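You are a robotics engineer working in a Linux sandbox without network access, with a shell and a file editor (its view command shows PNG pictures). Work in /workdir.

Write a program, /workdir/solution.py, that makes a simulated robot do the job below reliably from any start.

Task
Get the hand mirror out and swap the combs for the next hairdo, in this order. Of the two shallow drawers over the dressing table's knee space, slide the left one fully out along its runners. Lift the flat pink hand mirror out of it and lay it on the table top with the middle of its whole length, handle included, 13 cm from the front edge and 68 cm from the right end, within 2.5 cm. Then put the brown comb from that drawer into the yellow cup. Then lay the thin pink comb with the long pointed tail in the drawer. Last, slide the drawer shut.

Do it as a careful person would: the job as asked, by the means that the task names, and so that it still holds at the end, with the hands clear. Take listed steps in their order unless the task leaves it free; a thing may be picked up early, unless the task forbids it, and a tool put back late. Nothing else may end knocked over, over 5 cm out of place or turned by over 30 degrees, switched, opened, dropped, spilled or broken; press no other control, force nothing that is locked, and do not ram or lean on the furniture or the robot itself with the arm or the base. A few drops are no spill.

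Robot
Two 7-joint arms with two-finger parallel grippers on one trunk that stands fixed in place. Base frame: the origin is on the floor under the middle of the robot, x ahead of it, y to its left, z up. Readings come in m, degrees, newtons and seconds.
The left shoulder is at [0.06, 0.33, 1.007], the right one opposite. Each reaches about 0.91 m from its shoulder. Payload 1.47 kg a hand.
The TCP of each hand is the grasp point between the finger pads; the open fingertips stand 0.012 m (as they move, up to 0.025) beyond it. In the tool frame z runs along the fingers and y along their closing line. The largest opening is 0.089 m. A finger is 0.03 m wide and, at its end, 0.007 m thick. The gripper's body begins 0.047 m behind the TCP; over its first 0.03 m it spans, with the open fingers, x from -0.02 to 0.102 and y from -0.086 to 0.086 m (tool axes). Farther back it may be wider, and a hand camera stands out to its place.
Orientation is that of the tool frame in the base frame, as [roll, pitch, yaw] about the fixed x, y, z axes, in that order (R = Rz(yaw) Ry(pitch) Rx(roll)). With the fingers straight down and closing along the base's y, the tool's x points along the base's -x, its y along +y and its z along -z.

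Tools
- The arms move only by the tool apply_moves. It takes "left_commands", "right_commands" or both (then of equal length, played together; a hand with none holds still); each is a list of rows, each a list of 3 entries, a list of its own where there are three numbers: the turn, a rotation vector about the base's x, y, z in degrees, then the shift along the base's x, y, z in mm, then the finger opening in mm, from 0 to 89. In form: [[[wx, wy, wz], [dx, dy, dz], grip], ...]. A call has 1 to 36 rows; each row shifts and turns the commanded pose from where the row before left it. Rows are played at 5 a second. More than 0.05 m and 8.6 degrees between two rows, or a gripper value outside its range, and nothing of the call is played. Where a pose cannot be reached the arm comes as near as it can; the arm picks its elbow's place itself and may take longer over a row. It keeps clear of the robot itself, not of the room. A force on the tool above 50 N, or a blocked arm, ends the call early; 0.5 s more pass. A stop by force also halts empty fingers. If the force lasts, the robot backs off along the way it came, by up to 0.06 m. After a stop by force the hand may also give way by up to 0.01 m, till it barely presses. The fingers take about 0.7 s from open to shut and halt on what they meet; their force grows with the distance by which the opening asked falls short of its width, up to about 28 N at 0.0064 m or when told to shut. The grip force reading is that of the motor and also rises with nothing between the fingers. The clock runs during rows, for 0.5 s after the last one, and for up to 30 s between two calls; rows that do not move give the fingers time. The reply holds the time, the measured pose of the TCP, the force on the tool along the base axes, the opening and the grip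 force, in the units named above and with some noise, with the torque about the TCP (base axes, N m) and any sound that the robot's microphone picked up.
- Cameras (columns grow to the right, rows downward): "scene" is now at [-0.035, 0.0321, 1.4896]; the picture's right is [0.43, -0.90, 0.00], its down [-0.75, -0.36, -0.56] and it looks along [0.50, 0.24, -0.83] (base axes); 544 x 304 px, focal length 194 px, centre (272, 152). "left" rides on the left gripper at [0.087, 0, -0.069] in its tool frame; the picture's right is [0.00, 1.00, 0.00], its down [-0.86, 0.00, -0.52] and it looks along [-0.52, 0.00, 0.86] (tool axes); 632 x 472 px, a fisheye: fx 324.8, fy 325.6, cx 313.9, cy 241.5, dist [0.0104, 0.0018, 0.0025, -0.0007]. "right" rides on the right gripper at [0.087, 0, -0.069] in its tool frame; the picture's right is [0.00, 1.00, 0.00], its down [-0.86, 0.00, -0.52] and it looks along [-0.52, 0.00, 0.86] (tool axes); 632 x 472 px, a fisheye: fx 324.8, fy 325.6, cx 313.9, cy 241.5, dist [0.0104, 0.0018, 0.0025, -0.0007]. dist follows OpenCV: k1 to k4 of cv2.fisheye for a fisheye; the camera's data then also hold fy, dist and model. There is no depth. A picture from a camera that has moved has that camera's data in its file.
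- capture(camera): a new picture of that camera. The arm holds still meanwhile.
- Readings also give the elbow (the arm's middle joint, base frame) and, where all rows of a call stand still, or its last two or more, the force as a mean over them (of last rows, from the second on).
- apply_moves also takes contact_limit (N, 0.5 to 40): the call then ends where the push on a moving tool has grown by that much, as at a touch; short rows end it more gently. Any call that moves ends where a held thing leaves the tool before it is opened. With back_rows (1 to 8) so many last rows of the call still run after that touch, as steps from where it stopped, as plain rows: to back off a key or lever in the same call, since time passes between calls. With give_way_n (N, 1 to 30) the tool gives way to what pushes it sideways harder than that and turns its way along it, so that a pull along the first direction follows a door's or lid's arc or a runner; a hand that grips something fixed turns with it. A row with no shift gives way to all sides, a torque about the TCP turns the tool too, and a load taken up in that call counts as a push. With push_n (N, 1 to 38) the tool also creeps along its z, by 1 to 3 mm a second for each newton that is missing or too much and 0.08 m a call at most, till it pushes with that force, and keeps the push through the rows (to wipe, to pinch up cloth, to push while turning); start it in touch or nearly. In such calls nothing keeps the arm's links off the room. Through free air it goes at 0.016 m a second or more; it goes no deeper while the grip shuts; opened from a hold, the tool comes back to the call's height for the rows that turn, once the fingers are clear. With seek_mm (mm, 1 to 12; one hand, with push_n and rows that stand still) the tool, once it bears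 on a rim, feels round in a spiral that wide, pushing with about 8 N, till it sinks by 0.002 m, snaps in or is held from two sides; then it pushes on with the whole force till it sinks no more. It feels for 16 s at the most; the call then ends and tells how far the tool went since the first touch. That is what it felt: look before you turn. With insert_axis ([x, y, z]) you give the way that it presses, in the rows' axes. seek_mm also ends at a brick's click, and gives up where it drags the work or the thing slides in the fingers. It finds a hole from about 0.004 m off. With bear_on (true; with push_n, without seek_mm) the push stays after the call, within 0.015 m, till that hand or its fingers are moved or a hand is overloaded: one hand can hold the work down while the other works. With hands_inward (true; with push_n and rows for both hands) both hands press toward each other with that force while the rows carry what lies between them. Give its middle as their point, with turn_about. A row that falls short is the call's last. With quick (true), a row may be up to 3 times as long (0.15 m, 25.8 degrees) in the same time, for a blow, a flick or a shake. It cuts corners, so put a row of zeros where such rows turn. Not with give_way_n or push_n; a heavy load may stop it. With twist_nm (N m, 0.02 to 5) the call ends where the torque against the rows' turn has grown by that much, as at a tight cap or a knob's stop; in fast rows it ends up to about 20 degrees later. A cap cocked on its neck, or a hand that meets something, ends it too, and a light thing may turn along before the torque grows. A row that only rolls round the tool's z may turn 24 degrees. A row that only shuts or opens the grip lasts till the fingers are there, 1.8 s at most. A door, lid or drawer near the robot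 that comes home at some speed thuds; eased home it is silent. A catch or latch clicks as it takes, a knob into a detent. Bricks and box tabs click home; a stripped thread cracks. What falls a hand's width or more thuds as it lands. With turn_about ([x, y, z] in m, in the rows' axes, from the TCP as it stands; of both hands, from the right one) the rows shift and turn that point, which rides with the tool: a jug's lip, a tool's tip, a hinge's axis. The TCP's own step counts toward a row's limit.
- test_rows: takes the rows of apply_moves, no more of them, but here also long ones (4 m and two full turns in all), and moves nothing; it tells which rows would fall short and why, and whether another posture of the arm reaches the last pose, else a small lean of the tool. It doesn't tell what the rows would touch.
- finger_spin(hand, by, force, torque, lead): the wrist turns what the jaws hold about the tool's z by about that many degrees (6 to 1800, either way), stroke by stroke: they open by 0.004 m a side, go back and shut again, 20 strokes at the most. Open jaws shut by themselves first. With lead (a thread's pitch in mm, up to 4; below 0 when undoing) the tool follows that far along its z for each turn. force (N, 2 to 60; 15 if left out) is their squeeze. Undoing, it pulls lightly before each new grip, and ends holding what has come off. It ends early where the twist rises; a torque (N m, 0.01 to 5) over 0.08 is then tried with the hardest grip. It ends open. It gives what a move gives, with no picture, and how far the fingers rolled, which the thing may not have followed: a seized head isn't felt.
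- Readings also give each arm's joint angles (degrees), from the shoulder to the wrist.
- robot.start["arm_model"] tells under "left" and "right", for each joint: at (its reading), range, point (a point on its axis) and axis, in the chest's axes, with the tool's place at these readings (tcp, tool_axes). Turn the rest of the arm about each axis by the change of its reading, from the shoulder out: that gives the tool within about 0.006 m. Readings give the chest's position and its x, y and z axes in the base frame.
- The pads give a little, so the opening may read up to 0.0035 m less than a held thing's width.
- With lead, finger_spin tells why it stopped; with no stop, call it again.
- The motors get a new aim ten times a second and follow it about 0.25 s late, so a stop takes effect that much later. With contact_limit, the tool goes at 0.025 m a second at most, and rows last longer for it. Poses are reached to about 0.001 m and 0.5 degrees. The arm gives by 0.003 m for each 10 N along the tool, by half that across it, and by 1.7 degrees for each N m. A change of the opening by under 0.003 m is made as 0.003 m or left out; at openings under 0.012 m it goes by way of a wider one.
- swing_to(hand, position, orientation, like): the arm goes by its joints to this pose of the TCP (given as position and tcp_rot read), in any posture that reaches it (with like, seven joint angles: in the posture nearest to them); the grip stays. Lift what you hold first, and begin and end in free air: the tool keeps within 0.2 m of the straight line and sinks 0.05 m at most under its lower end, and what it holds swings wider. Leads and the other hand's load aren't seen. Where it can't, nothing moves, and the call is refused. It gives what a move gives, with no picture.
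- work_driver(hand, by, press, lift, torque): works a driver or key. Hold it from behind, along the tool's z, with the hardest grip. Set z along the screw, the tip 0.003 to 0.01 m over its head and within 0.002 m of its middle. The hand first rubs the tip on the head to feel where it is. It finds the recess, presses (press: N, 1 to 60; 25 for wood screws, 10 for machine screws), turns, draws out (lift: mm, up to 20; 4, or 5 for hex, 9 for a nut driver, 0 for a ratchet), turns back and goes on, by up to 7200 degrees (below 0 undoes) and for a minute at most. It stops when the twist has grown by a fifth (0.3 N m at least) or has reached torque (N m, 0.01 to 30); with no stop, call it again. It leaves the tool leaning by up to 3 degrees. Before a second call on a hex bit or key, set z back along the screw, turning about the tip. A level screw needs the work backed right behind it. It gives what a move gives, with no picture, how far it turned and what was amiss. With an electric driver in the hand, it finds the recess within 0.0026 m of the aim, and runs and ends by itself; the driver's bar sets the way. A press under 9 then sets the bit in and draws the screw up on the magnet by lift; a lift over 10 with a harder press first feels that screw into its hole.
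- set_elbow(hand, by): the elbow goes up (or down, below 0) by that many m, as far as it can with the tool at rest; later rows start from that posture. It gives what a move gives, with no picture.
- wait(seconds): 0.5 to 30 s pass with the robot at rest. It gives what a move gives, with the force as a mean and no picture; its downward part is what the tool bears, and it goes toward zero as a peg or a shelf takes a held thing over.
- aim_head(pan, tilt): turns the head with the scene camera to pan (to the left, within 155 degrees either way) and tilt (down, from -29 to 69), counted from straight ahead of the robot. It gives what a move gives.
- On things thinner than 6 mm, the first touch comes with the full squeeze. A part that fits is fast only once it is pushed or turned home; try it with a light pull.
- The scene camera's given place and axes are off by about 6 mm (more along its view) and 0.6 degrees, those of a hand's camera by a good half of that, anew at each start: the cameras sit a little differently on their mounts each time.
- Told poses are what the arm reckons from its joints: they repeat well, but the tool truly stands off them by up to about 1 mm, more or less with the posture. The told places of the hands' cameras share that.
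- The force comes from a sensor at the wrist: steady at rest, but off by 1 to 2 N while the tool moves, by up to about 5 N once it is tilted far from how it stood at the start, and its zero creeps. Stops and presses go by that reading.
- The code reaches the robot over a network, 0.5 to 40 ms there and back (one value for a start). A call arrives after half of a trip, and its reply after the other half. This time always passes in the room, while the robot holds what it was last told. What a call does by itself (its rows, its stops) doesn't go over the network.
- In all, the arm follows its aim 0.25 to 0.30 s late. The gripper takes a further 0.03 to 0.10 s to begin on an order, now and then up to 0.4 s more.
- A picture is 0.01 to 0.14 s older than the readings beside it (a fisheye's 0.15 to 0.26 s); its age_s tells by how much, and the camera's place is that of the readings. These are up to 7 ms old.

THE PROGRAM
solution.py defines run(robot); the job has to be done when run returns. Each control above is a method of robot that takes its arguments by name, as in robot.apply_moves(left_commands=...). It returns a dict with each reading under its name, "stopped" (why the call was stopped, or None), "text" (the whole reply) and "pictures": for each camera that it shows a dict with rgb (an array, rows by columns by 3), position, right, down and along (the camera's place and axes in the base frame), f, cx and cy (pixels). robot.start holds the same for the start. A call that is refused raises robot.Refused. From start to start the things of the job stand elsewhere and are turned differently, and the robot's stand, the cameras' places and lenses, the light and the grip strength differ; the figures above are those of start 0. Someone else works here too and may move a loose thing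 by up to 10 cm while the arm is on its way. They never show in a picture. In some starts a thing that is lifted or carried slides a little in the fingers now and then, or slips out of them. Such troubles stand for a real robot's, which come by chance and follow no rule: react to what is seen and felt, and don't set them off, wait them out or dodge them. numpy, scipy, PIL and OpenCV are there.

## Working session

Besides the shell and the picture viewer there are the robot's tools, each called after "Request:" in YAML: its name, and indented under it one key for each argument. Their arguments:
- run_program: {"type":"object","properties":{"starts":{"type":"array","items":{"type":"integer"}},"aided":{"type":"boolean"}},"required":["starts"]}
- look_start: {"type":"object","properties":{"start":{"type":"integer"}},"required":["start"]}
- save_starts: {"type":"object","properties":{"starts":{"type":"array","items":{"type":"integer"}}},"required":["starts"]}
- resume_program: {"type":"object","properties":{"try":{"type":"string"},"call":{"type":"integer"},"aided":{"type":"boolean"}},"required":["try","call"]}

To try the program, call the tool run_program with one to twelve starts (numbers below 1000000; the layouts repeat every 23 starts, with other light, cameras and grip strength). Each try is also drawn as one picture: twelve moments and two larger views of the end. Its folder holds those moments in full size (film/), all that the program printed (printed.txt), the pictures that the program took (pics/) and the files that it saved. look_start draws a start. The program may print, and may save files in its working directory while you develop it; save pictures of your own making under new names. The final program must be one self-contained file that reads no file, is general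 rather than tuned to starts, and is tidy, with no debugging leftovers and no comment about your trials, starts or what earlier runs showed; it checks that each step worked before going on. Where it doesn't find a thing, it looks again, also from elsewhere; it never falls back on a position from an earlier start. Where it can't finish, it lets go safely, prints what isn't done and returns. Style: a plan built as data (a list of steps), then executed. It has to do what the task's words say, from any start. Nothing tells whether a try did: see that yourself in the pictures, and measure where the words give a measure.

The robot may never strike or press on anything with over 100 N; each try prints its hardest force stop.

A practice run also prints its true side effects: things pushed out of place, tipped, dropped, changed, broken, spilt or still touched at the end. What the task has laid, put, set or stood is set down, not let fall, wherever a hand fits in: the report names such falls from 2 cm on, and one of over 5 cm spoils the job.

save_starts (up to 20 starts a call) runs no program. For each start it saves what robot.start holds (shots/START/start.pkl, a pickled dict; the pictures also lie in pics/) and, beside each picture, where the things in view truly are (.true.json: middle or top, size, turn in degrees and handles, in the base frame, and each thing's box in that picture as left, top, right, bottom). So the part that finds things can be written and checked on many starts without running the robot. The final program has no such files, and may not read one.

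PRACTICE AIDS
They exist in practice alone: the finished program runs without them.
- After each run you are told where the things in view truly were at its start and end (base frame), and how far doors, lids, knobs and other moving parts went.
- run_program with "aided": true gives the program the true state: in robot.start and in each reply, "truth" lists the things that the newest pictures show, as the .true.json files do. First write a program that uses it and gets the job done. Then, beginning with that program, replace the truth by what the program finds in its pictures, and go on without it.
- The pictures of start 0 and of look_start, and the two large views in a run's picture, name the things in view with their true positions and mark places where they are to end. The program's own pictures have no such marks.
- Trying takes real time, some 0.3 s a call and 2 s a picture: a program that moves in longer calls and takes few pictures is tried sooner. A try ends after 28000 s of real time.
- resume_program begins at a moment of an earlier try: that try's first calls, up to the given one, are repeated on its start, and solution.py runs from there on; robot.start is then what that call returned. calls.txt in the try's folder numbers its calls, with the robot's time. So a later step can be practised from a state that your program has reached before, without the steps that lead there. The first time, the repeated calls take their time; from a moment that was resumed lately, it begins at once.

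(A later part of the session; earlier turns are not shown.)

```bash
cd /workdir; cat > dump.py <<'E'
import json,pickle,sys,numpy as np
for s in range(0,40):
    try: st=pickle.load(open(f'shots/{s}/start.pkl','rb'))
    except Exception as e: continue
    T={}
    for c in ['scene','left','right']:
        for t in json.load(open(f'shots/{s}/pics/000_{c}.true.json'))['things']: T[t['name']]=t
    print('==',s,st['left_position'],st['right_position'],st.get('chest position'),st.get('head pan, tilt'))
    for n,t in T.items():
        t=dict(t);t.pop('box',0);t.pop('name')
        print('   ',n,t)
E
python3 dump.py | head -230; python3 -c "
import pickle
st=pickle.load(open('/workdir/shots/0/start.pkl','rb'))
for k,v in st.items():
    if k!='pictures': print(k,':',v)
print({k:(v if k!='rgb' else v.shape) for k,v in st['pictures']['left'].items()})
"
```

```text
== 0 [0.3695, 0.2789, 1.1072] [0.3809, -0.0932, 1.1489] [-0.0, 0.0002, 1.0071] [25.6, 56.0]
    left shallow drawer {'centre': [0.764, 0.182, 0.665], 'handles': [[0.572, 0.183, 0.685]], 'moves': 'slides', 'axis': [-1.0, 0.0, 0.0], 'now': 0.0, 'shut_open': [0.0, 0.32]}
    dressing table front strip {'top': [0.73, -0.2, 0.76], 'size': [1.12, 0.24], 'yaw': -90.0}
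    plastic cup {'centre': [0.643, 0.124, 0.81], 'size': [0.074, 0.072, 0.1], 'yaw': 57.0, 'tilt': 0, 'foot_top_z': [0.76, 0.86]}
    pink tail comb {'centre': [0.758, 0.151, 0.762], 'size': [0.22, 0.028, 0.004], 'yaw': 72.0, 'tilt': 0, 'foot_top_z': [0.76, 0.764]}
    tablet power button {'centre': [0.509, 0.523, 0.951], 'handles': [[0.51, 0.523, 0.953]], 'moves': 'slides', 'axis': [-0.21, -0.25, -0.94], 'now': -0.0, 'shut_open': [0.0, 0.001]}
    grey tablet {'centre': [0.455, 0.525, 0.856], 'size': [0.128, 0.008, 0.2], 'yaw': -39.0, 'tilt': 19, 'foot_top_z': [0.76, 0.952]}
    tray release button {'centre': [0.397, 0.422, 0.74], 'handles': [[0.397, 0.416, 0.74]], 'moves': 'slides', 'axis': [0.0, 1.0, 0.0], 'now': -0.0, 'shut_open': [0.0, 0.006]}
    grey tablet stand {'centre': [0.452, 0.521, 0.813], 'size': [0.08, 0.092, 0.112], 'yaw': -39.0, 'tilt': 0, 'foot_top_z': [0.757, 0.869]}
== 1 [0.3484, 0.1785, 1.1137] [0.3743, -0.1149, 1.1434] [0.0001, -0.0001, 1.0071] [-15.2, 53.0]
    left shallow drawer {'centre': [0.764, 0.082, 0.665], 'handles': [[0.572, 0.082, 0.685]], 'moves': 'slides', 'axis': [-1.0, 0.0, 0.0], 'now': 0.0, 'shut_open': [0.0, 0.32]}
    dressing table front strip {'top': [0.73, -0.3, 0.76], 'size': [1.12, 0.24], 'yaw': -90.0}
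    plastic cup {'centre': [0.749, 0.18, 0.81], 'size': [0.074, 0.072, 0.1], 'yaw': 10.0, 'tilt': 0, 'foot_top_z': [0.76, 0.86]}
    pink tail comb {'centre': [0.65, 0.062, 0.762], 'size': [0.22, 0.028, 0.004], 'yaw': -112.0, 'tilt': 0, 'foot_top_z': [0.76, 0.764]}
    tablet power button {'centre': [0.51, 0.423, 0.951], 'handles': [[0.51, 0.423, 0.953]], 'moves': 'slides', 'axis': [-0.21, -0.25, -0.94], 'now': -0.0, 'shut_open': [0.0, 0.001]}
    grey tablet {'centre': [0.455, 0.425, 0.856], 'size': [0.128, 0.008, 0.2], 'yaw': -40.0, 'tilt': 19, 'foot_top_z': [0.76, 0.952]}
    tray release button {'centre': [0.397, 0.322, 0.74], 'handles': [[0.397, 0.316, 0.74]], 'moves': 'slides', 'axis': [0.0, 1.0, 0.0], 'now': -0.0, 'shut_open': [0.0, 0.006]}
    grey tablet stand {'centre': [0.452, 0.421, 0.813], 'size': [0.08, 0.092, 0.112], 'yaw': -40.0, 'tilt': 0, 'foot_top_z': [0.757, 0.869]}
== 2 [0.4125, 0.2115, 1.0873] [0.3432, -0.1879, 1.1575] [-0.0, 0.0, 1.0069] [-14.8, 54.6]
    left shallow drawer {'centre': [0.814, 0.032, 0.665], 'handles': [[0.622, 0.033, 0.685]], 'moves': 'slides', 'axis': [-1.0, 0.0, 0.0], 'now': 0.0, 'shut_open': [0.0, 0.32]}
    dressing table front strip {'top': [0.78, -0.35, 0.76], 'size': [1.12, 0.24], 'yaw': -90.0}
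    plastic cup {'centre': [0.828, 0.004, 0.81], 'size': [0.074, 0.072, 0.1], 'yaw': 119.0, 'tilt': 0, 'foot_top_z': [0.76, 0.86]}
    pink tail comb {'centre': [0.759, 0.176, 0.762], 'size': [0.22, 0.028, 0.004], 'yaw': 43.0, 'tilt': 0, 'foot_top_z': [0.76, 0.764]}
    grey tablet {'centre': [0.505, 0.375, 0.856], 'size': [0.128, 0.008, 0.2], 'yaw': -39.0, 'tilt': 19, 'foot_top_z': [0.76, 0.952]}
    grey tablet stand {'centre': [0.502, 0.371, 0.813], 'size': [0.08, 0.092, 0.112], 'yaw': -39.0, 'tilt': 0, 'foot_top_z': [0.757, 0.869]}
    tray release button {'centre': [0.447, 0.272, 0.74], 'handles': [[0.447, 0.266, 0.74]], 'moves': 'slides', 'axis': [0.0, 1.0, 0.0], 'now': -0.0, 'shut_open': [0.0, 0.006]}
    high chair tray {'centre': [0.449, 0.428, 0.741], 'handles': [[0.447, 0.31, 0.699]], 'moves': 'slides', 'axis': [0.0, -1.0, 0.0], 'now': 0.0, 'shut_open': [0.0, 0.07]}
== 3 [0.3448, 0.1854, 1.1335] [0.3769, -0.105, 1.1589] [0.0, -0.0, 1.0071] [3.8, 49.0]
    left shallow drawer {'centre': [0.764, 0.082, 0.665], 'handles': [[0.572, 0.083, 0.685]], 'moves': 'slides', 'axis': [-1.0, 0.0, 0.0], 'now': 0.0, 'shut_open': [0.0, 0.32]}
    dressing table front strip {'top': [0.73, -0.3, 0.76], 'size': [1.12, 0.24], 'yaw': -90.0}
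    plastic cup {'centre': [0.704, 0.007, 0.81], 'size': [0.074, 0.072, 0.1], 'yaw': 145.0, 'tilt': 0, 'foot_top_z': [0.76, 0.86]}
    pink tail comb {'centre': [0.693, 0.198, 0.762], 'size': [0.22, 0.028, 0.004], 'yaw': -30.0, 'tilt': 0, 'foot_top_z': [0.76, 0.764]}
    tablet power button {'centre': [0.509, 0.423, 0.951], 'handles': [[0.51, 0.423, 0.953]], 'moves': 'slides', 'axis': [-0.21, -0.25, -0.94], 'now': -0.0, 'shut_open': [0.0, 0.001]}
    grey tablet {'centre': [0.455, 0.425, 0.856], 'size': [0.128, 0.008, 0.2], 'yaw': -39.0, 'tilt': 19, 'foot_top_z': [0.76, 0.952]}
    tray release button {'centre': [0.397, 0.322, 0.74], 'handles': [[0.397, 0.316, 0.74]], 'moves': 'slides', 'axis': [0.0, 1.0, 0.0], 'now': -0.0, 'shut_open': [0.0, 0.006]}
    grey tablet stand {'centre': [0.452, 0.421, 0.813], 'size': [0.08, 0.092, 0.112], 'yaw': -39.0, 'tilt': 0, 'foot_top_z': [0.757, 0.869]}
== 4 [0.3886, 0.2506, 1.1166] [0.3736, -0.1178, 1.0865] [-0.0001, -0.0001, 1.007] [22.3, 59.7]
    left shallow drawer {'centre': [0.764, 0.132, 0.665], 'handles': [[0.572, 0.132, 0.685]], 'moves': 'slides', 'axis': [-1.0, 0.0, 0.0], 'now': 0.0, 'shut_open': [0.0, 0.32]}
    dressing table front strip {'top': [0.73, -0.25, 0.76], 'size': [1.12, 0.24], 'yaw': -90.0}
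    plastic cup {'centre': [0.664, 0.056, 0.81], 'size': [0.074, 0.072, 0.1], 'yaw': -49.0, 'tilt': 0, 'foot_top_z': [0.76, 0.86]}
    pink tail comb {'centre': [0.673, 0.224, 0.762], 'size': [0.22, 0.028, 0.004], 'yaw': 66.0, 'tilt': 0, 'foot_top_z': [0.76, 0.764]}
    tablet power button {'centre': [0.51, 0.473, 0.951], 'handles': [[0.51, 0.473, 0.953]], 'moves': 'slides', 'axis': [-0.21, -0.25, -0.94], 'now': -0.0, 'shut_open': [0.0, 0.001]}
    grey tablet {'centre': [0.455, 0.475, 0.856], 'size': [0.128, 0.008, 0.2], 'yaw': -40.0, 'tilt': 19, 'foot_top_z': [0.76, 0.952]}
    tray release button {'centre': [0.397, 0.372, 0.74], 'handles': [[0.397, 0.366, 0.74]], 'moves': 'slides', 'axis': [0.0, 1.0, 0.0], 'now': -0.0, 'shut_open': [0.0, 0.006]}
    grey tablet stand {'centre': [0.452, 0.471, 0.813], 'size': [0.08, 0.092, 0.112], 'yaw': -40.0, 'tilt': 0, 'foot_top_z': [0.757, 0.869]}
== 5 [0.3848, 0.2569, 1.148] [0.3808, -0.0893, 1.0876] [0.0, 0.0002, 1.0069] [5.7, 59.1]
    left shallow drawer {'centre': [0.764, 0.132, 0.665], 'handles': [[0.572, 0.132, 0.685]], 'moves': 'slides', 'axis': [-1.0, 0.0, 0.0], 'now': 0.0, 'shut_open': [0.0, 0.32]}
    dressing table front strip {'top': [0.73, -0.25, 0.76], 'size': [1.12, 0.24], 'yaw': -90.0}
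    plastic cup {'centre': [0.636, 0.088, 0.81], 'size': [0.074, 0.072, 0.1], 'yaw': 11.0, 'tilt': 0, 'foot_top_z': [0.76, 0.86]}
    pink tail comb {'centre': [0.706, 0.155, 0.762], 'size': [0.22, 0.028, 0.004], 'yaw': -87.0, 'tilt': 0, 'foot_top_z': [0.76, 0.764]}
    tablet power button {'centre': [0.51, 0.473, 0.951], 'handles': [[0.51, 0.473, 0.953]], 'moves': 'slides', 'axis': [-0.21, -0.25, -0.94], 'now': -0.0, 'shut_open': [0.0, 0.001]}
    grey tablet {'centre': [0.455, 0.475, 0.856], 'size': [0.128, 0.008, 0.2], 'yaw': -40.0, 'tilt': 19, 'foot_top_z': [0.76, 0.952]}
    grey tablet stand {'centre': [0.452, 0.471, 0.813], 'size': [0.08, 0.092, 0.112], 'yaw': -40.0, 'tilt': 0, 'foot_top_z': [0.757, 0.869]}
    tray release button {'centre': [0.397, 0.372, 0.74], 'handles': [[0.397, 0.366, 0.74]], 'moves': 'slides', 'axis': [0.0, 1.0, 0.0], 'now': -0.0, 'shut_open': [0.0, 0.006]}
== 6 [0.3589, 0.1569, 1.1156] [0.3786, -0.0986, 1.1309] [0.0001, -0.0, 1.0071] [25.1, 47.0]
    left shallow drawer {'centre': [0.764, 0.082, 0.665], 'handles': [[0.572, 0.083, 0.685]], 'moves': 'slides', 'axis': [-1.0, 0.0, 0.0], 'now': 0.0, 'shut_open': [0.0, 0.32]}
    dressing table front strip {'top': [0.73, -0.3, 0.76], 'size': [1.12, 0.24], 'yaw': -90.0}
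    plastic cup {'centre': [0.696, -0.031, 0.81], 'size': [0.074, 0.072, 0.1], 'yaw': 174.0, 'tilt': 0, 'foot_top_z': [0.76, 0.86]}
    pink tail comb {'centre': [0.717, 0.222, 0.762], 'size': [0.22, 0.028, 0.004], 'yaw': -117.0, 'tilt': 0, 'foot_top_z': [0.76, 0.764]}
    tablet power button {'centre': [0.509, 0.423, 0.951], 'handles': [[0.51, 0.423, 0.953]], 'moves': 'slides', 'axis': [-0.21, -0.25, -0.94], 'now': -0.0, 'shut_open': [0.0, 0.001]}
    grey tablet {'centre': [0.455, 0.425, 0.856], 'size': [0.128, 0.008, 0.2], 'yaw': -39.0, 'tilt': 19, 'foot_top_z': [0.76, 0.952]}
    tray release button {'centre': [0.397, 0.322, 0.74], 'handles': [[0.397, 0.316, 0.74]], 'moves': 'slides', 'axis': [0.0, 1.0, 0.0], 'now': -0.0, 'shut_open': [0.0, 0.006]}
    grey tablet stand {'centre': [0.452, 0.421, 0.813], 'size': [0.08, 0.092, 0.112], 'yaw': -39.0, 'tilt': 0, 'foot_top_z': [0.757, 0.869]}
== 7 [0.3949, 0.2414, 1.1169] [0.3842, -0.0755, 1.1199] [0.0002, -0.0001, 1.0071] [18.4, 53.5]
    left shallow drawer {'centre': [0.764, 0.132, 0.665], 'handles': [[0.572, 0.132, 0.685]], 'moves': 'slides', 'axis': [-1.0, 0.0, 0.0], 'now': 0.0, 'shut_open': [0.0, 0.32]}
    dressing table front strip {'top': [0.73, -0.25, 0.76], 'size': [1.12, 0.24], 'yaw': -90.0}
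    plastic cup {'centre': [0.646, 0.12, 0.81], 'size': [0.074, 0.072, 0.1], 'yaw': -140.0, 'tilt': 0, 'foot_top_z': [0.76, 0.86]}
    pink tail comb {'centre': [0.714, 0.205, 0.762], 'size': [0.22, 0.028, 0.004], 'yaw': -90.0, 'tilt': 0, 'foot_top_z': [0.76, 0.764]}
    tablet power button {'centre': [0.51, 0.473, 0.951], 'handles': [[0.51, 0.473, 0.953]], 'moves': 'slides', 'axis': [-0.21, -0.25, -0.94], 'now': -0.0, 'shut_open': [0.0, 0.001]}
    grey tablet {'centre': [0.455, 0.475, 0.856], 'size': [0.128, 0.008, 0.2], 'yaw': -40.0, 'tilt': 19, 'foot_top_z': [0.76, 0.952]}
    tray release button {'centre': [0.397, 0.372, 0.74], 'handles': [[0.397, 0.366, 0.74]], 'moves': 'slides', 'axis': [0.0, 1.0, 0.0], 'now': -0.0, 'shut_open': [0.0, 0.006]}
    grey tablet stand {'centre': [0.452, 0.471, 0.813], 'size': [0.08, 0.092, 0.112], 'yaw': -40.0, 'tilt': 0, 'foot_top_z': [0.757, 0.869]}
== 8 [0.3271, 0.2142, 1.176] [0.3832, -0.0814, 1.1112] [-0.0001, -0.0001, 1.007] [17.1, 46.3]
    left shallow drawer {'centre': [0.764, 0.132, 0.665], 'handles': [[0.572, 0.132, 0.685]], 'moves': 'slides', 'axis': [-1.0, 0.0, 0.0], 'now': 0.0, 'shut_open': [0.0, 0.32]}
    dressing table front strip {'top': [0.73, -0.25, 0.76], 'size': [1.12, 0.24], 'yaw': -90.0}
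    plastic cup {'centre': [0.768, 0.043, 0.81], 'size': [0.074, 0.072, 0.1], 'yaw': -20.0, 'tilt': 0, 'foot_top_z': [0.76, 0.86]}
    pink tail comb {'centre': [0.679, 0.291, 0.762], 'size': [0.22, 0.028, 0.004], 'yaw': 169.0, 'tilt': 0, 'foot_top_z': [0.76, 0.764]}
    tablet power button {'centre': [0.509, 0.473, 0.951], 'handles': [[0.51, 0.473, 0.953]], 'moves': 'slides', 'axis': [-0.21, -0.25, -0.94], 'now': -0.0, 'shut_open': [0.0, 0.001]}
    grey tablet {'centre': [0.455, 0.475, 0.856], 'size': [0.128, 0.008, 0.2], 'yaw': -39.0, 'tilt': 19, 'foot_top_z': [0.76, 0.952]}
== 9 [0.3337, 0.2053, 1.1669] [0.3817, -0.0898, 1.1257] [0.0, 0.0001, 1.007] [17.7, 44.9]
    left shallow drawer {'centre': [0.814, 0.132, 0.665], 'handles': [[0.622, 0.132, 0.685]], 'moves': 'slides', 'axis': [-1.0, 0.0, 0.0], 'now': 0.0, 'shut_open': [0.0, 0.32]}
    dressing table front strip {'top': [0.78, -0.25, 0.76], 'size': [1.12, 0.24], 'yaw': -90.0}
    plastic cup {'centre': [0.687, 0.201, 0.81], 'size': [0.074, 0.072, 0.1], 'yaw': -158.0, 'tilt': 0, 'foot_top_z': [0.76, 0.86]}
    pink tail comb {'centre': [0.834, 0.297, 0.762], 'size': [0.22, 0.028, 0.004], 'yaw': -72.0, 'tilt': 0, 'foot_top_z': [0.76, 0.764]}
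    tablet power button {'centre': [0.559, 0.473, 0.951], 'handles': [[0.56, 0.473, 0.953]], 'moves': 'slides', 'axis': [-0.21, -0.25, -0.94], 'now': -0.0, 'shut_open': [0.0, 0.001]}
    grey tablet {'centre': [0.505, 0.475, 0.856], 'size': [0.128, 0.008, 0.2], 'yaw': -39.0, 'tilt': 19, 'foot_top_z': [0.76, 0.952]}
== 10 [0.3466, 0.1827, 1.1648] [0.3778, -0.103, 1.1472] [-0.0002, -0.0001, 1.0069] [9.8, 45.4]
    left shallow drawer {'centre': [0.814, 0.082, 0.665], 'handles': [[0.622, 0.082, 0.685]], 'moves': 'slides', 'axis': [-1.0, 0.0, 0.0], 'now': 0.0, 'shut_open': [0.0, 0.32]}
    dressing table front strip {'top': [0.78, -0.3, 0.76], 'size': [1.12, 0.24], 'yaw': -90.0}
    plastic cup {'centre': [0.75, 0.007, 0.81], 'size': [0.074, 0.072, 0.1], 'yaw': -3.0, 'tilt': 0, 'foot_top_z': [0.76, 0.86]}
    pink tail comb {'centre': [0.724, 0.235, 0.762], 'size': [0.22, 0.028, 0.004], 'yaw': 45.0, 'tilt': 0, 'foot_top_z': [0.76, 0.764]}
    tablet power button {'centre': [0.56, 0.423, 0.951], 'handles': [[0.56, 0.423, 0.953]], 'moves': 'slides', 'axis': [-0.21, -0.25, -0.94], 'now': -0.0, 'shut_open': [0.0, 0.001]}
    grey tablet {'centre': [0.505, 0.425, 0.856], 'size': [0.128, 0.008, 0.2], 'yaw': -40.0, 'tilt': 19, 'foot_top_z': [0.76, 0.952]}
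== 11 [0.3444, 0.1876, 1.1287] [0.3801, -0.0935, 1.082] [0.0001, -0.0001, 1.0071] [8.4, 49.0]
    left shallow drawer {'centre': [0.814, 0.082, 0.665], 'handles': [[0.622, 0.082, 0.685]], 'moves': 'slides', 'axis': [-1.0, 0.0, 0.0], 'now': 0.0, 'shut_open': [0.0, 0.32]}
    dressing table front strip {'top': [0.78, -0.3, 0.76], 'size': [1.12, 0.24], 'yaw': -90.0}
    plastic cup {'centre': [0.832, 0.124, 0.81], 'size': [0.074, 0.072, 0.1], 'yaw': -33.0, 'tilt': 0, 'foot_top_z': [0.76, 0.86]}
    pink tail comb {'centre': [0.763, 0.222, 0.762], 'size': [0.22, 0.028, 0.004], 'yaw': -178.0, 'tilt': 0, 'foot_top_z': [0.76, 0.764]}
    tablet power button {'centre': [0.56, 0.423, 0.951], 'handles': [[0.56, 0.423, 0.953]], 'moves': 'slides', 'axis': [-0.21, -0.25, -0.94], 'now': -0.0, 'shut_open': [0.0, 0.001]}
    grey tablet {'centre': [0.505, 0.425, 0.856], 'size': [0.128, 0.008, 0.2], 'yaw': -40.0, 'tilt': 19, 'foot_top_z': [0.76, 0.952]}
    tray release button {'centre': [0.447, 0.322, 0.74], 'handles': [[0.447, 0.316, 0.74]], 'moves': 'slides', 'axis': [0.0, 1.0, 0.0], 'now': -0.0, 'shut_open': [0.0, 0.006]}
    grey tablet stand {'centre': [0.502, 0.421, 0.813], 'size': [0.08, 0.092, 0.112], 'yaw': -40.0, 'tilt': 0, 'foot_top_z': [0.757, 0.869]}
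== 12 [0.3518, 0.1717, 1.1761] [0.3731, -0.1186, 1.1039] [0.0, 0.0, 1.007] [-13.8, 48.0]
    left shallow drawer {'centre': [0.814, 0.082, 0.665], 'handles': [[0.622, 0.082, 0.685]], 'moves': 'slides', 'axis': [-1.0, 0.0, 0.0], 'now': 0.0, 'shut_open': [0.0, 0.32]}
    dressing table front strip {'top': [0.78, -0.3, 0.76], 'size': [1.12, 0.24], 'yaw': -90.0}
    plastic cup {'centre': [0.702, 0.061, 0.81], 'size': [0.074, 0.072, 0.1], 'yaw': -106.0, 'tilt': 0, 'foot_top_z': [0.76, 0.86]}
    pink tail comb {'centre': [0.824, 0.147, 0.762], 'size': [0.22, 0.028, 0.004], 'yaw': 78.0, 'tilt': 0, 'foot_top_z': [0.76, 0.764]}
    tablet power button {'centre': [0.56, 0.423, 0.951], 'handles': [[0.56, 0.423, 0.953]], 'moves': 'slides', 'axis': [-0.21, -0.25, -0.94], 'now': -0.0, 'shut_open': [0.0, 0.001]}
< truncated lines 110-151 >
...32, 0.685]], 'moves': 'slides', 'axis': [-1.0, 0.0, 0.0], 'now': 0.0, 'shut_open': [0.0, 0.32]}
    dressing table front strip {'top': [0.73, -0.25, 0.76], 'size': [1.12, 0.24], 'yaw': -90.0}
    plastic cup {'centre': [0.793, 0.185, 0.81], 'size': [0.074, 0.072, 0.1], 'yaw': 98.0, 'tilt': 0, 'foot_top_z': [0.76, 0.86]}
    pink tail comb {'centre': [0.657, 0.239, 0.762], 'size': [0.22, 0.028, 0.004], 'yaw': -63.0, 'tilt': 0, 'foot_top_z': [0.76, 0.764]}
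    tablet power button {'centre': [0.509, 0.473, 0.951], 'handles': [[0.51, 0.473, 0.953]], 'moves': 'slides', 'axis': [-0.21, -0.25, -0.94], 'now': -0.0, 'shut_open': [0.0, 0.001]}
    grey tablet {'centre': [0.455, 0.475, 0.856], 'size': [0.128, 0.008, 0.2], 'yaw': -39.0, 'tilt': 19, 'foot_top_z': [0.76, 0.952]}
    tray release button {'centre': [0.397, 0.372, 0.74], 'handles': [[0.397, 0.366, 0.74]], 'moves': 'slides', 'axis': [0.0, 1.0, 0.0], 'now': -0.0, 'shut_open': [0.0, 0.006]}
    grey tablet stand {'centre': [0.452, 0.471, 0.813], 'size': [0.08, 0.092, 0.112], 'yaw': -39.0, 'tilt': 0, 'foot_top_z': [0.757, 0.869]}
== 18 [0.3985, 0.2362, 1.1094] [0.3795, -0.0971, 1.0833] [-0.0001, -0.0002, 1.0068] [-6.3, 45.6]
    left shallow drawer {'centre': [0.814, 0.082, 0.665], 'handles': [[0.622, 0.083, 0.685]], 'moves': 'slides', 'axis': [-1.0, 0.0, 0.0], 'now': 0.0, 'shut_open': [0.0, 0.32]}
    dressing table front strip {'top': [0.78, -0.3, 0.76], 'size': [1.12, 0.24], 'yaw': -90.0}
    plastic cup {'centre': [0.782, 0.122, 0.81], 'size': [0.074, 0.072, 0.1], 'yaw': 112.0, 'tilt': 0, 'foot_top_z': [0.76, 0.86]}
    pink tail comb {'centre': [0.848, 0.18, 0.762], 'size': [0.22, 0.028, 0.004], 'yaw': 90.0, 'tilt': 0, 'foot_top_z': [0.76, 0.764]}
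    tablet power button {'centre': [0.559, 0.423, 0.951], 'handles': [[0.56, 0.423, 0.953]], 'moves': 'slides', 'axis': [-0.21, -0.25, -0.94], 'now': -0.0, 'shut_open': [0.0, 0.001]}
    grey tablet {'centre': [0.505, 0.425, 0.856], 'size': [0.128, 0.008, 0.2], 'yaw': -39.0, 'tilt': 19, 'foot_top_z': [0.76, 0.952]}
    tray release button {'centre': [0.447, 0.322, 0.74], 'handles': [[0.447, 0.316, 0.74]], 'moves': 'slides', 'axis': [0.0, 1.0, 0.0], 'now': -0.0, 'shut_open': [0.0, 0.006]}
    grey tablet stand {'centre': [0.502, 0.421, 0.813], 'size': [0.08, 0.092, 0.112], 'yaw': -39.0, 'tilt': 0, 'foot_top_z': [0.757, 0.869]}
    high chair tray {'centre': [0.449, 0.478, 0.741], 'handles': [[0.447, 0.36, 0.699]], 'moves': 'slides', 'axis': [0.0, -1.0, 0.0], 'now': 0.0, 'shut_open': [0.0, 0.07]}
== 19 [0.3879, 0.2525, 1.1167] [0.3854, -0.073, 1.072] [0.0001, 0.0, 1.0068] [-8.2, 50.6]
    left shallow drawer {'centre': [0.764, 0.132, 0.665], 'handles': [[0.572, 0.132, 0.685]], 'moves': 'slides', 'axis': [-1.0, 0.0, 0.0], 'now': 0.0, 'shut_open': [0.0, 0.32]}
    dressing table front strip {'top': [0.73, -0.25, 0.76], 'size': [1.12, 0.24], 'yaw': -90.0}
    plastic cup {'centre': [0.753, 0.165, 0.81], 'size': [0.074, 0.072, 0.1], 'yaw': -89.0, 'tilt': 0, 'foot_top_z': [0.76, 0.86]}
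    pink tail comb {'centre': [0.647, 0.197, 0.762], 'size': [0.22, 0.028, 0.004], 'yaw': -95.0, 'tilt': 0, 'foot_top_z': [0.76, 0.764]}
    tablet power button {'centre': [0.51, 0.473, 0.951], 'handles': [[0.51, 0.473, 0.953]], 'moves': 'slides', 'axis': [-0.21, -0.25, -0.94], 'now': -0.0, 'shut_open': [0.0, 0.001]}
    grey tablet {'centre': [0.455, 0.475, 0.856], 'size': [0.128, 0.008, 0.2], 'yaw': -40.0, 'tilt': 19, 'foot_top_z': [0.76, 0.952]}
    tray release button {'centre': [0.397, 0.372, 0.74], 'handles': [[0.397, 0.366, 0.74]], 'moves': 'slides', 'axis': [0.0, 1.0, 0.0], 'now': -0.0, 'shut_open': [0.0, 0.006]}
    grey tablet stand {'centre': [0.452, 0.471, 0.813], 'size': [0.08, 0.092, 0.112], 'yaw': -40.0, 'tilt': 0, 'foot_top_z': [0.757, 0.869]}
== 20 [0.4188, 0.1971, 1.1139] [0.3665, -0.1382, 1.1742] [-0.0001, 0.0, 1.0071] [13.2, 47.2]
    left shallow drawer {'centre': [0.764, 0.032, 0.665], 'handles': [[0.572, 0.032, 0.685]], 'moves': 'slides', 'axis': [-1.0, 0.0, 0.0], 'now': 0.0, 'shut_open': [0.0, 0.32]}
    dressing table front strip {'top': [0.73, -0.35, 0.76], 'size': [1.12, 0.24], 'yaw': -90.0}
    plastic cup {'centre': [0.727, -0.051, 0.81], 'size': [0.074, 0.072, 0.1], 'yaw': 41.0, 'tilt': 0, 'foot_top_z': [0.76, 0.86]}
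    pink tail comb {'centre': [0.718, 0.116, 0.762], 'size': [0.22, 0.028, 0.004], 'yaw': 118.0, 'tilt': 0, 'foot_top_z': [0.76, 0.764]}
    tablet power button {'centre': [0.51, 0.373, 0.951], 'handles': [[0.51, 0.373, 0.953]], 'moves': 'slides', 'axis': [-0.21, -0.25, -0.94], 'now': -0.0, 'shut_open': [0.0, 0.001]}
    grey tablet {'centre': [0.455, 0.375, 0.856], 'size': [0.128, 0.008, 0.2], 'yaw': -40.0, 'tilt': 19, 'foot_top_z': [0.76, 0.952]}
    grey tablet stand {'centre': [0.452, 0.371, 0.813], 'size': [0.08, 0.092, 0.112], 'yaw': -40.0, 'tilt': 0, 'foot_top_z': [0.757, 0.869]}
    tray release button {'centre': [0.397, 0.272, 0.74], 'handles': [[0.397, 0.266, 0.74]], 'moves': 'slides', 'axis': [0.0, 1.0, 0.0], 'now': -0.0, 'shut_open': [0.0, 0.006]}
    high chair tray {'centre': [0.399, 0.428, 0.741], 'handles': [[0.397, 0.31, 0.699]], 'moves': 'slides', 'axis': [0.0, -1.0, 0.0], 'now': 0.0, 'shut_open': [0.0, 0.07]}
== 21 [0.3263, 0.2168, 1.1711] [0.3745, -0.1132, 1.1799] [0.0001, 0.0, 1.0071] [2.4, 54.0]
    left shallow drawer {'centre': [0.764, 0.082, 0.665], 'handles': [[0.572, 0.083, 0.685]], 'moves': 'slides', 'axis': [-1.0, 0.0, 0.0], 'now': 0.0, 'shut_open': [0.0, 0.32]}
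    dressing table front strip {'top': [0.73, -0.3, 0.76], 'size': [1.12, 0.24], 'yaw': -90.0}
    plastic cup {'centre': [0.695, 0.125, 0.81], 'size': [0.074, 0.072, 0.1], 'yaw': -66.0, 'tilt': 0, 'foot_top_z': [0.76, 0.86]}
    pink tail comb {'centre': [0.696, 0.222, 0.762], 'size': [0.22, 0.028, 0.004], 'yaw': 17.0, 'tilt': 0, 'foot_top_z': [0.76, 0.764]}
    tablet power button {'centre': [0.509, 0.423, 0.951], 'handles': [[0.51, 0.423, 0.953]], 'moves': 'slides', 'axis': [-0.21, -0.25, -0.94], 'now': -0.0, 'shut_open': [0.0, 0.001]}
    grey tablet {'centre': [0.455, 0.425, 0.856], 'size': [0.128, 0.008, 0.2], 'yaw': -39.0, 'tilt': 19, 'foot_top_z': [0.76, 0.952]}
    tray release button {'centre': [0.397, 0.322, 0.74], 'handles': [[0.397, 0.316, 0.74]], 'moves': 'slides', 'axis': [0.0, 1.0, 0.0], 'now': -0.0, 'shut_open': [0.0, 0.006]}
== 22 [0.3518, 0.1713, 1.1402] [0.3829, -0.081, 1.1323] [-0.0002, -0.0002, 1.007] [-2.7, 60.4]
    left shallow drawer {'centre': [0.764, 0.082, 0.665], 'handles': [[0.572, 0.082, 0.685]], 'moves': 'slides', 'axis': [-1.0, 0.0, 0.0], 'now': 0.0, 'shut_open': [0.0, 0.32]}
    dressing table front strip {'top': [0.73, -0.3, 0.76], 'size': [1.12, 0.24], 'yaw': -90.0}
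    plastic cup {'centre': [0.684, 0.041, 0.81], 'size': [0.074, 0.072, 0.1], 'yaw': 5.0, 'tilt': 0, 'foot_top_z': [0.76, 0.86]}
    pink tail comb {'centre': [0.708, 0.256, 0.762], 'size': [0.22, 0.028, 0.004], 'yaw': -92.0, 'tilt': 0, 'foot_top_z': [0.76, 0.764]}
    tablet power button {'centre': [0.51, 0.423, 0.951], 'handles': [[0.51, 0.423, 0.953]], 'moves': 'slides', 'axis': [-0.21, -0.25, -0.94], 'now': -0.0, 'shut_open': [0.0, 0.001]}
    grey tablet {'centre': [0.455, 0.425, 0.856], 'size': [0.128, 0.008, 0.2], 'yaw': -40.0, 'tilt': 19, 'foot_top_z': [0.76, 0.952]}
    tray release button {'centre': [0.397, 0.322, 0.74], 'handles': [[0.397, 0.316, 0.74]], 'moves': 'slides', 'axis': [0.0, 1.0, 0.0], 'now': -0.0, 'shut_open': [0.0, 0.006]}
    grey tablet stand {'centre': [0.452, 0.421, 0.813], 'size': [0.08, 0.092, 0.112], 'yaw': -40.0, 'tilt': 0, 'foot_top_z': [0.757, 0.869]}
== 23 [0.3902, 0.2495, 1.1126] [0.3862, -0.0665, 1.15] [0.0, 0.0, 1.0072] [26.7, 53.8]
    left shallow drawer {'centre': [0.764, 0.182, 0.665], 'handles': [[0.572, 0.182, 0.685]], 'moves': 'slides', 'axis': [-1.0, 0.0, 0.0], 'now': 0.0, 'shut_open': [0.0, 0.32]}
    dressing table front strip {'top': [0.73, -0.2, 0.76], 'size': [1.12, 0.24], 'yaw': -90.0}
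    plastic cup {'centre': [0.643, 0.124, 0.81], 'size': [0.074, 0.072, 0.1], 'yaw': 57.0, 'tilt': 0, 'foot_top_z': [0.76, 0.86]}
    pink tail comb {'centre': [0.758, 0.15, 0.762], 'size': [0.22, 0.028, 0.004], 'yaw': 72.0, 'tilt': 0, 'foot_top_z': [0.76, 0.764]}
    tablet power button {'centre': [0.51, 0.523, 0.951], 'handles': [[0.51, 0.523, 0.953]], 'moves': 'slides', 'axis': [-0.21, -0.25, -0.94], 'now': -0.0, 'shut_open': [0.0, 0.001]}
    grey tablet {'centre': [0.455, 0.525, 0.856], 'size': [0.128, 0.008, 0.2], 'yaw': -40.0, 'tilt': 19, 'foot_top_z': [0.76, 0.952]}
    tray release button {'centre': [0.397, 0.422, 0.74], 'handles': [[0.397, 0.416, 0.74]], 'moves': 'slides', 'axis': [0.0, 1.0, 0.0], 'now': -0.0, 'shut_open': [0.0, 0.006]}
    grey tablet stand {'centre': [0.452, 0.521, 0.813], 'size': [0.08, 0.092, 0.112], 'yaw': -40.0, 'tilt': 0, 'foot_top_z': [0.757, 0.869]}
== 24 [0.3411, 0.1929, 1.1341] [0.3785, -0.1009, 1.1301] [-0.0, -0.0001, 1.0069] [2.5, 55.8]
    left shallow drawer {'centre': [0.764, 0.082, 0.665], 'handles': [[0.572, 0.082, 0.685]], 'moves': 'slides', 'axis': [-1.0, 0.0, 0.0], 'now': 0.0, 'shut_open': [0.0, 0.32]}
    dressing table front strip {'top': [0.73, -0.3, 0.76], 'size': [1.12, 0.24], 'yaw': -90.0}
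    plastic cup {'centre': [0.749, 0.18, 0.81], 'size': [0.074, 0.072, 0.1], 'yaw': 10.0, 'tilt': 0, 'foot_top_z': [0.76, 0.86]}
    pink tail comb {'centre': [0.65, 0.062, 0.762], 'size': [0.22, 0.028, 0.004], 'yaw': -112.0, 'tilt': 0, 'foot_top_z': [0.76, 0.764]}
    tablet power button {'centre': [0.51, 0.423, 0.951], 'handles': [[0.51, 0.423, 0.953]], 'moves': 'slides', 'axis': [-0.21, -0.25, -0.94], 'now': -0.0, 'shut_open': [0.0, 0.001]}
    grey tablet {'centre': [0.455, 0.425, 0.856], 'size': [0.128, 0.008, 0.2], 'yaw': -40.0, 'tilt': 19, 'foot_top_z': [0.76, 0.952]}
    tray release button {'centre': [0.397, 0.322, 0.74], 'handles': [[0.397, 0.316, 0.74]], 'moves': 'slides', 'axis': [0.0, 1.0, 0.0], 'now': -0.0, 'shut_open': [0.0, 0.006]}
    grey tablet stand {'centre': [0.452, 0.421, 0.813], 'size': [0.08, 0.092, 0.112], 'yaw': -40.0, 'tilt': 0, 'foot_top_z': [0.757, 0.869]}
== 25 [0.3734, 0.1182, 1.073] [0.4089, -0.2162, 1.0952] [0.0, -0.0001, 1.007] [15.1, 55.5]
    left shallow drawer {'centre': [0.814, 0.032, 0.665], 'handles': [[0.622, 0.032, 0.685]], 'moves': 'slides', 'axis': [-1.0, 0.0, 0.0], 'now': 0.0, 'shut_open': [0.0, 0.32]}
    dressing table front strip {'top': [0.78, -0.35, 0.76], 'size': [1.12, 0.24], 'yaw': -90.0}
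    plastic cup {'centre': [0.828, 0.004, 0.81], 'size': [0.074, 0.072, 0.1], 'yaw': 119.0, 'tilt': 0, 'foot_top_z': [0.76, 0.86]}
    pink tail comb {'centre': [0.759, 0.176, 0.762], 'size': [0.22, 0.028, 0.004], 'yaw': 42.0, 'tilt': 0, 'foot_top_z': [0.76, 0.764]}
    tablet power button {'centre': [0.56, 0.373, 0.951], 'handles': [[0.56, 0.373, 0.953]], 'moves': 'slides', 'axis': [-0.21, -0.25, -0.94], 'now': -0.0, 'shut_open': [0.0, 0.001]}
    grey tablet {'centre': [0.505, 0.375, 0.856], 'size': [0.128, 0.008, 0.2], 'yaw': -40.0, 'tilt': 19, 'foot_top_z': [0.76, 0.952]}
    tray release button {'centre': [0.447, 0.272, 0.74], 'handles': [[0.447, 0.266, 0.74]], 'moves': 'slides', 'axis': [0.0, 1.0, 0.0], 'now': -0.0, 'shut_open': [0.0, 0.006]}
    grey tablet stand {'centre': [0.502, 0.371, 0.813], 'size': [0.08, 0.092, 0.112], 'yaw': -40.0, 'tilt': 0, 'foot_top_z': [0.757, 0.869]}
stopped : None
text : time: 0.0
left_position: [0.3695, 0.2789, 1.1072]
left_tcp_rot: [-180.0, 0.0, -180.0]
left_contact_force: [0.0, 0.0, 0.0]
left_torque: [0.0, 0.0, 0.0]
left_opening: 0.0887
left_grasp_force: 0.1
left_joint angles: [64.6, -42.2, -34.8, 121.3, -22.7, 95.0, -144.8]
left_elbow: [0.016, 0.4919, 1.253]
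right_position: [0.3809, -0.0932, 1.1489]
right_tcp_rot: [180.0, -0.1, 179.9]
right_contact_force: [0.0, 0.0, 0.0]
right_torque: [0.0, 0.0, 0.0]
right_opening: 0.0887
right_grasp_force: 0.0
right_joint angles: [44.2, -13.3, -6.5, 100.8, -1.5, 92.5, -142.1]
right_elbow: [0.0521, -0.3459, 1.3038]
chest position: [-0.0, 0.0002, 1.0071]
chest axes: [[1.0, 0.0, 0.0], [0.0, 1.0, 0.0], [0.0, 0.0, 1.0]]
head pan, tilt: [25.6, 56.0]
time : 0.0
left_position : [0.3695, 0.2789, 1.1072]
left_tcp_rot : [-180.0, 0.0, -180.0]
left_contact_force : [0.0, 0.0, 0.0]
left_torque : [0.0, 0.0, 0.0]
left_opening : 0.0887
left_grasp_force : 0.1
left_joint angles : [64.6, -42.2, -34.8, 121.3, -22.7, 95.0, -144.8]
left_elbow : [0.016, 0.4919, 1.253]
right_position : [0.3809, -0.0932, 1.1489]
right_tcp_rot : [180.0, -0.1, 179.9]
right_contact_force : [0.0, 0.0, 0.0]
right_torque : [0.0, 0.0, 0.0]
right_opening : 0.0887
right_grasp_force : 0.0
right_joint angles : [44.2, -13.3, -6.5, 100.8, -1.5, 92.5, -142.1]
right_elbow : [0.0521, -0.3459, 1.3038]
chest position : [-0.0, 0.0002, 1.0071]
chest axes : [[1.0, 0.0, 0.0], [0.0, 1.0, 0.0], [0.0, 0.0, 1.0]]
head pan, tilt : [25.6, 56.0]
arm_model : {'left': {'at': [64.58, -42.18, -34.81, 121.26, -22.65, 94.97, -144.75], 'range': [[-175.0, 175.0], [-116.0, 118.0], [-175.0, 175.0], [-3.0, 181.0], [-175.0, 175.0], [-95.0, 178.0], [-175.0, 175.0]], 'point': [[0.06, 0.33, 0.0], [0.06, 0.33, 0.0], [-0.0244, 0.5077, 0.2171], [0.0163, 0.4917, 0.2461], [0.3071, 0.3227, 0.347], [0.3071, 0.3227, 0.347], [0.3692, 0.2788, 0.2501]], 'axis': [[0.0, 0.0, -1.0], [0.9032, 0.4292, 0.0], [0.2882, -0.6064, -0.7411], [0.56, 0.7345, -0.3832], [-0.8135, 0.575, -0.0867], [0.5772, 0.8166, 0.0005], [-0.0004, -0.0004, 1.0]], 'slides': [False, False, False, False, False, False, False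], 'tcp': [0.3693, 0.2789, 0.1003], 'tool_axes': [[-1.0, 0.0001, -0.0004], [0.0001, 1.0, 0.0004], [0.0004, 0.0004, -1.0]]}, 'right': {'at': [44.21, -13.31, -6.53, 100.83, -1.47, 92.49, -142.12], 'range': [[-175.0, 175.0], [-116.0, 118.0], [-175.0, 175.0], [-3.0, 181.0], [-175.0, 175.0], [-95.0, 178.0], [-175.0, 175.0]], 'point': [[0.06, -0.33, 0.0], [0.06, -0.33, 0.0], [0.0117, -0.377, 0.2851], [0.0522, -0.3459, 0.2971], [0.3213, -0.1398, 0.3888], [0.3213, -0.1398, 0.3888], [0.3812, -0.0932, 0.2917]], 'axis': [[0.0, 0.0, 1.0], [-0.6973, 0.7167, 0.0], [-0.165, -0.1605, 0.9731], [-0.6135, 0.7892, 0.0262], [0.7895, 0.6123, 0.0417], [-0.6129, 0.7902, 0.0006], [-0.0017, -0.0006, -1.0]], 'slides': [False, False, False, False, False, False, False], 'tcp': [0.3809, -0.0933, 0.1419], 'tool_axes': [[-1.0, 0.0014, 0.0017], [0.0014, 1.0, -0.0006], [-0.0017, -0.0006, -1.0]]}}
{'position': array([0.2826, 0.2787, 1.1758]), 'right': array([-8.e-04,  1.e+00, -1.e-04]), 'down': array([8.551e-01, 8.000e-04, 5.185e-01]), 'along': array([ 5.185e-01,  4.000e-04, -8.551e-01]), 'f': 324.8, 'cx': 313.9, 'cy': 241.5, 'fy': 325.6, 'dist': array([ 0.0104,  0.0018,  0.0025, -0.0007]), 'model': 'fisheye', 'age_s': 0.227, 'rgb': (472, 632, 3)}Traceback (most recent call last):
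  File "/workdir/dump.py", line 11, in <module>
    print('   ',n,t)
    ~~~~~^^^^^^^^^^^
BrokenPipeError: [Errno 32] Broken pipe
```

```bash
cd /workdir; cat > dump.py <<'E'
import json,pickle,sys,numpy as np
def truth(s):
    T={}
    for c in ['scene','left','right']:
        for t in json.load(open(f'/workdir/shots/{s}/pics/000_{c}.true.json'))['things']: T[t['name']]=t
    return T
if __name__=='__main__':
  for s in range(0,23):
    st=pickle.load(open(f'shots/{s}/start.pkl','rb'))
    T=truth(s)
    h=np.array(T['left shallow drawer']['handles'][0]); tb=T['dressing table front strip']
    c=np.array(T['plastic cup']['centre']); p=T['pink tail comb']
    print(s,h[:2],tb['top'],tb['yaw'],'cup',c[:2],np.round(c-h,3)[:2],'comb',p['centre'][:2],np.round(p['centre']-h,3)[:2],p['yaw'], st['pictures']['scene']['f'], st['pictures']['left']['f'])
E
python3 dump.py
python3 - <<'E'
from PIL import Image
for cam in ['left']:
    W=Image.new('RGB',(632*3,472*2))
    for i,s in enumerate([1,2,3,8,9,11]):
        W.paste(Image.open(f'/workdir/shots/{s}/pics/000_{cam}.png'),(632*(i%3),472*(i//3)))
    W.save(f'/workdir/pics/m_{cam}.png')
E
```

```text
0 [0.572 0.183] [0.73, -0.2, 0.76] -90.0 cup [0.643 0.124] [ 0.071 -0.059] comb [0.758, 0.151] [ 0.186 -0.032] 72.0 193.5 324.8
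1 [0.572 0.082] [0.73, -0.3, 0.76] -90.0 cup [0.749 0.18 ] [0.177 0.098] comb [0.65, 0.062] [ 0.078 -0.02 ] -112.0 228.4 324.8
2 [0.622 0.033] [0.78, -0.35, 0.76] -90.0 cup [0.828 0.004] [ 0.206 -0.029] comb [0.759, 0.176] [0.137 0.143] 43.0 229.1 324.8
3 [0.572 0.083] [0.73, -0.3, 0.76] -90.0 cup [0.704 0.007] [ 0.132 -0.076] comb [0.693, 0.198] [0.121 0.115] -30.0 184.7 324.8
4 [0.572 0.132] [0.73, -0.25, 0.76] -90.0 cup [0.664 0.056] [ 0.092 -0.076] comb [0.673, 0.224] [0.101 0.092] 66.0 226.5 324.8
5 [0.572 0.132] [0.73, -0.25, 0.76] -90.0 cup [0.636 0.088] [ 0.064 -0.044] comb [0.706, 0.155] [0.134 0.023] -87.0 201.5 324.8
6 [0.572 0.083] [0.73, -0.3, 0.76] -90.0 cup [ 0.696 -0.031] [ 0.124 -0.114] comb [0.717, 0.222] [0.145 0.139] -117.0 202.6 324.8
7 [0.572 0.132] [0.73, -0.25, 0.76] -90.0 cup [0.646 0.12 ] [ 0.074 -0.012] comb [0.714, 0.205] [0.142 0.073] -90.0 215.3 324.8
8 [0.572 0.132] [0.73, -0.25, 0.76] -90.0 cup [0.768 0.043] [ 0.196 -0.089] comb [0.679, 0.291] [0.107 0.159] 169.0 196.8 324.8
9 [0.622 0.132] [0.78, -0.25, 0.76] -90.0 cup [0.687 0.201] [0.065 0.069] comb [0.834, 0.297] [0.212 0.165] -72.0 234.9 324.8
10 [0.622 0.082] [0.78, -0.3, 0.76] -90.0 cup [0.75  0.007] [ 0.128 -0.075] comb [0.724, 0.235] [0.102 0.153] 45.0 226.7 324.8
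11 [0.622 0.082] [0.78, -0.3, 0.76] -90.0 cup [0.832 0.124] [0.21  0.042] comb [0.763, 0.222] [0.141 0.14 ] -178.0 191.7 324.8
12 [0.622 0.082] [0.78, -0.3, 0.76] -90.0 cup [0.702 0.061] [ 0.08  -0.021] comb [0.824, 0.147] [0.202 0.065] 78.0 243.5 324.8
13 [0.572 0.082] [0.73, -0.3, 0.76] -90.0 cup [ 0.722 -0.003] [ 0.15  -0.085] comb [0.697, 0.121] [0.125 0.039] -32.0 188.2 324.8
14 [0.622 0.082] [0.78, -0.3, 0.76] -90.0 cup [0.703 0.055] [ 0.081 -0.027] comb [0.752, 0.214] [0.13  0.132] -31.0 247.5 324.8
15 [0.622 0.082] [0.78, -0.3, 0.76] -90.0 cup [ 0.692 -0.021] [ 0.07  -0.103] comb [0.779, 0.237] [0.157 0.155] 140.0 221.3 324.8
16 [0.572 0.082] [0.73, -0.3, 0.76] -90.0 cup [ 0.652 -0.017] [ 0.08  -0.099] comb [0.707, 0.141] [0.135 0.059] -49.0 193.2 324.8
17 [0.572 0.132] [0.73, -0.25, 0.76] -90.0 cup [0.793 0.185] [0.221 0.053] comb [0.657, 0.239] [0.085 0.107] -63.0 197.4 324.8
18 [0.622 0.083] [0.78, -0.3, 0.76] -90.0 cup [0.782 0.122] [0.16  0.039] comb [0.848, 0.18] [0.226 0.097] 90.0 223.8 324.8
19 [0.572 0.132] [0.73, -0.25, 0.76] -90.0 cup [0.753 0.165] [0.181 0.033] comb [0.647, 0.197] [0.075 0.065] -95.0 216.6 324.8
20 [0.572 0.032] [0.73, -0.35, 0.76] -90.0 cup [ 0.727 -0.051] [ 0.155 -0.083] comb [0.718, 0.116] [0.146 0.084] 118.0 184.1 324.8
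21 [0.572 0.083] [0.73, -0.3, 0.76] -90.0 cup [0.695 0.125] [0.123 0.042] comb [0.696, 0.222] [0.124 0.139] 17.0 220.1 324.8
22 [0.572 0.082] [0.73, -0.3, 0.76] -90.0 cup [0.684 0.041] [ 0.112 -0.041] comb [0.708, 0.256] [0.136 0.174] -92.0 188.8 324.8
```

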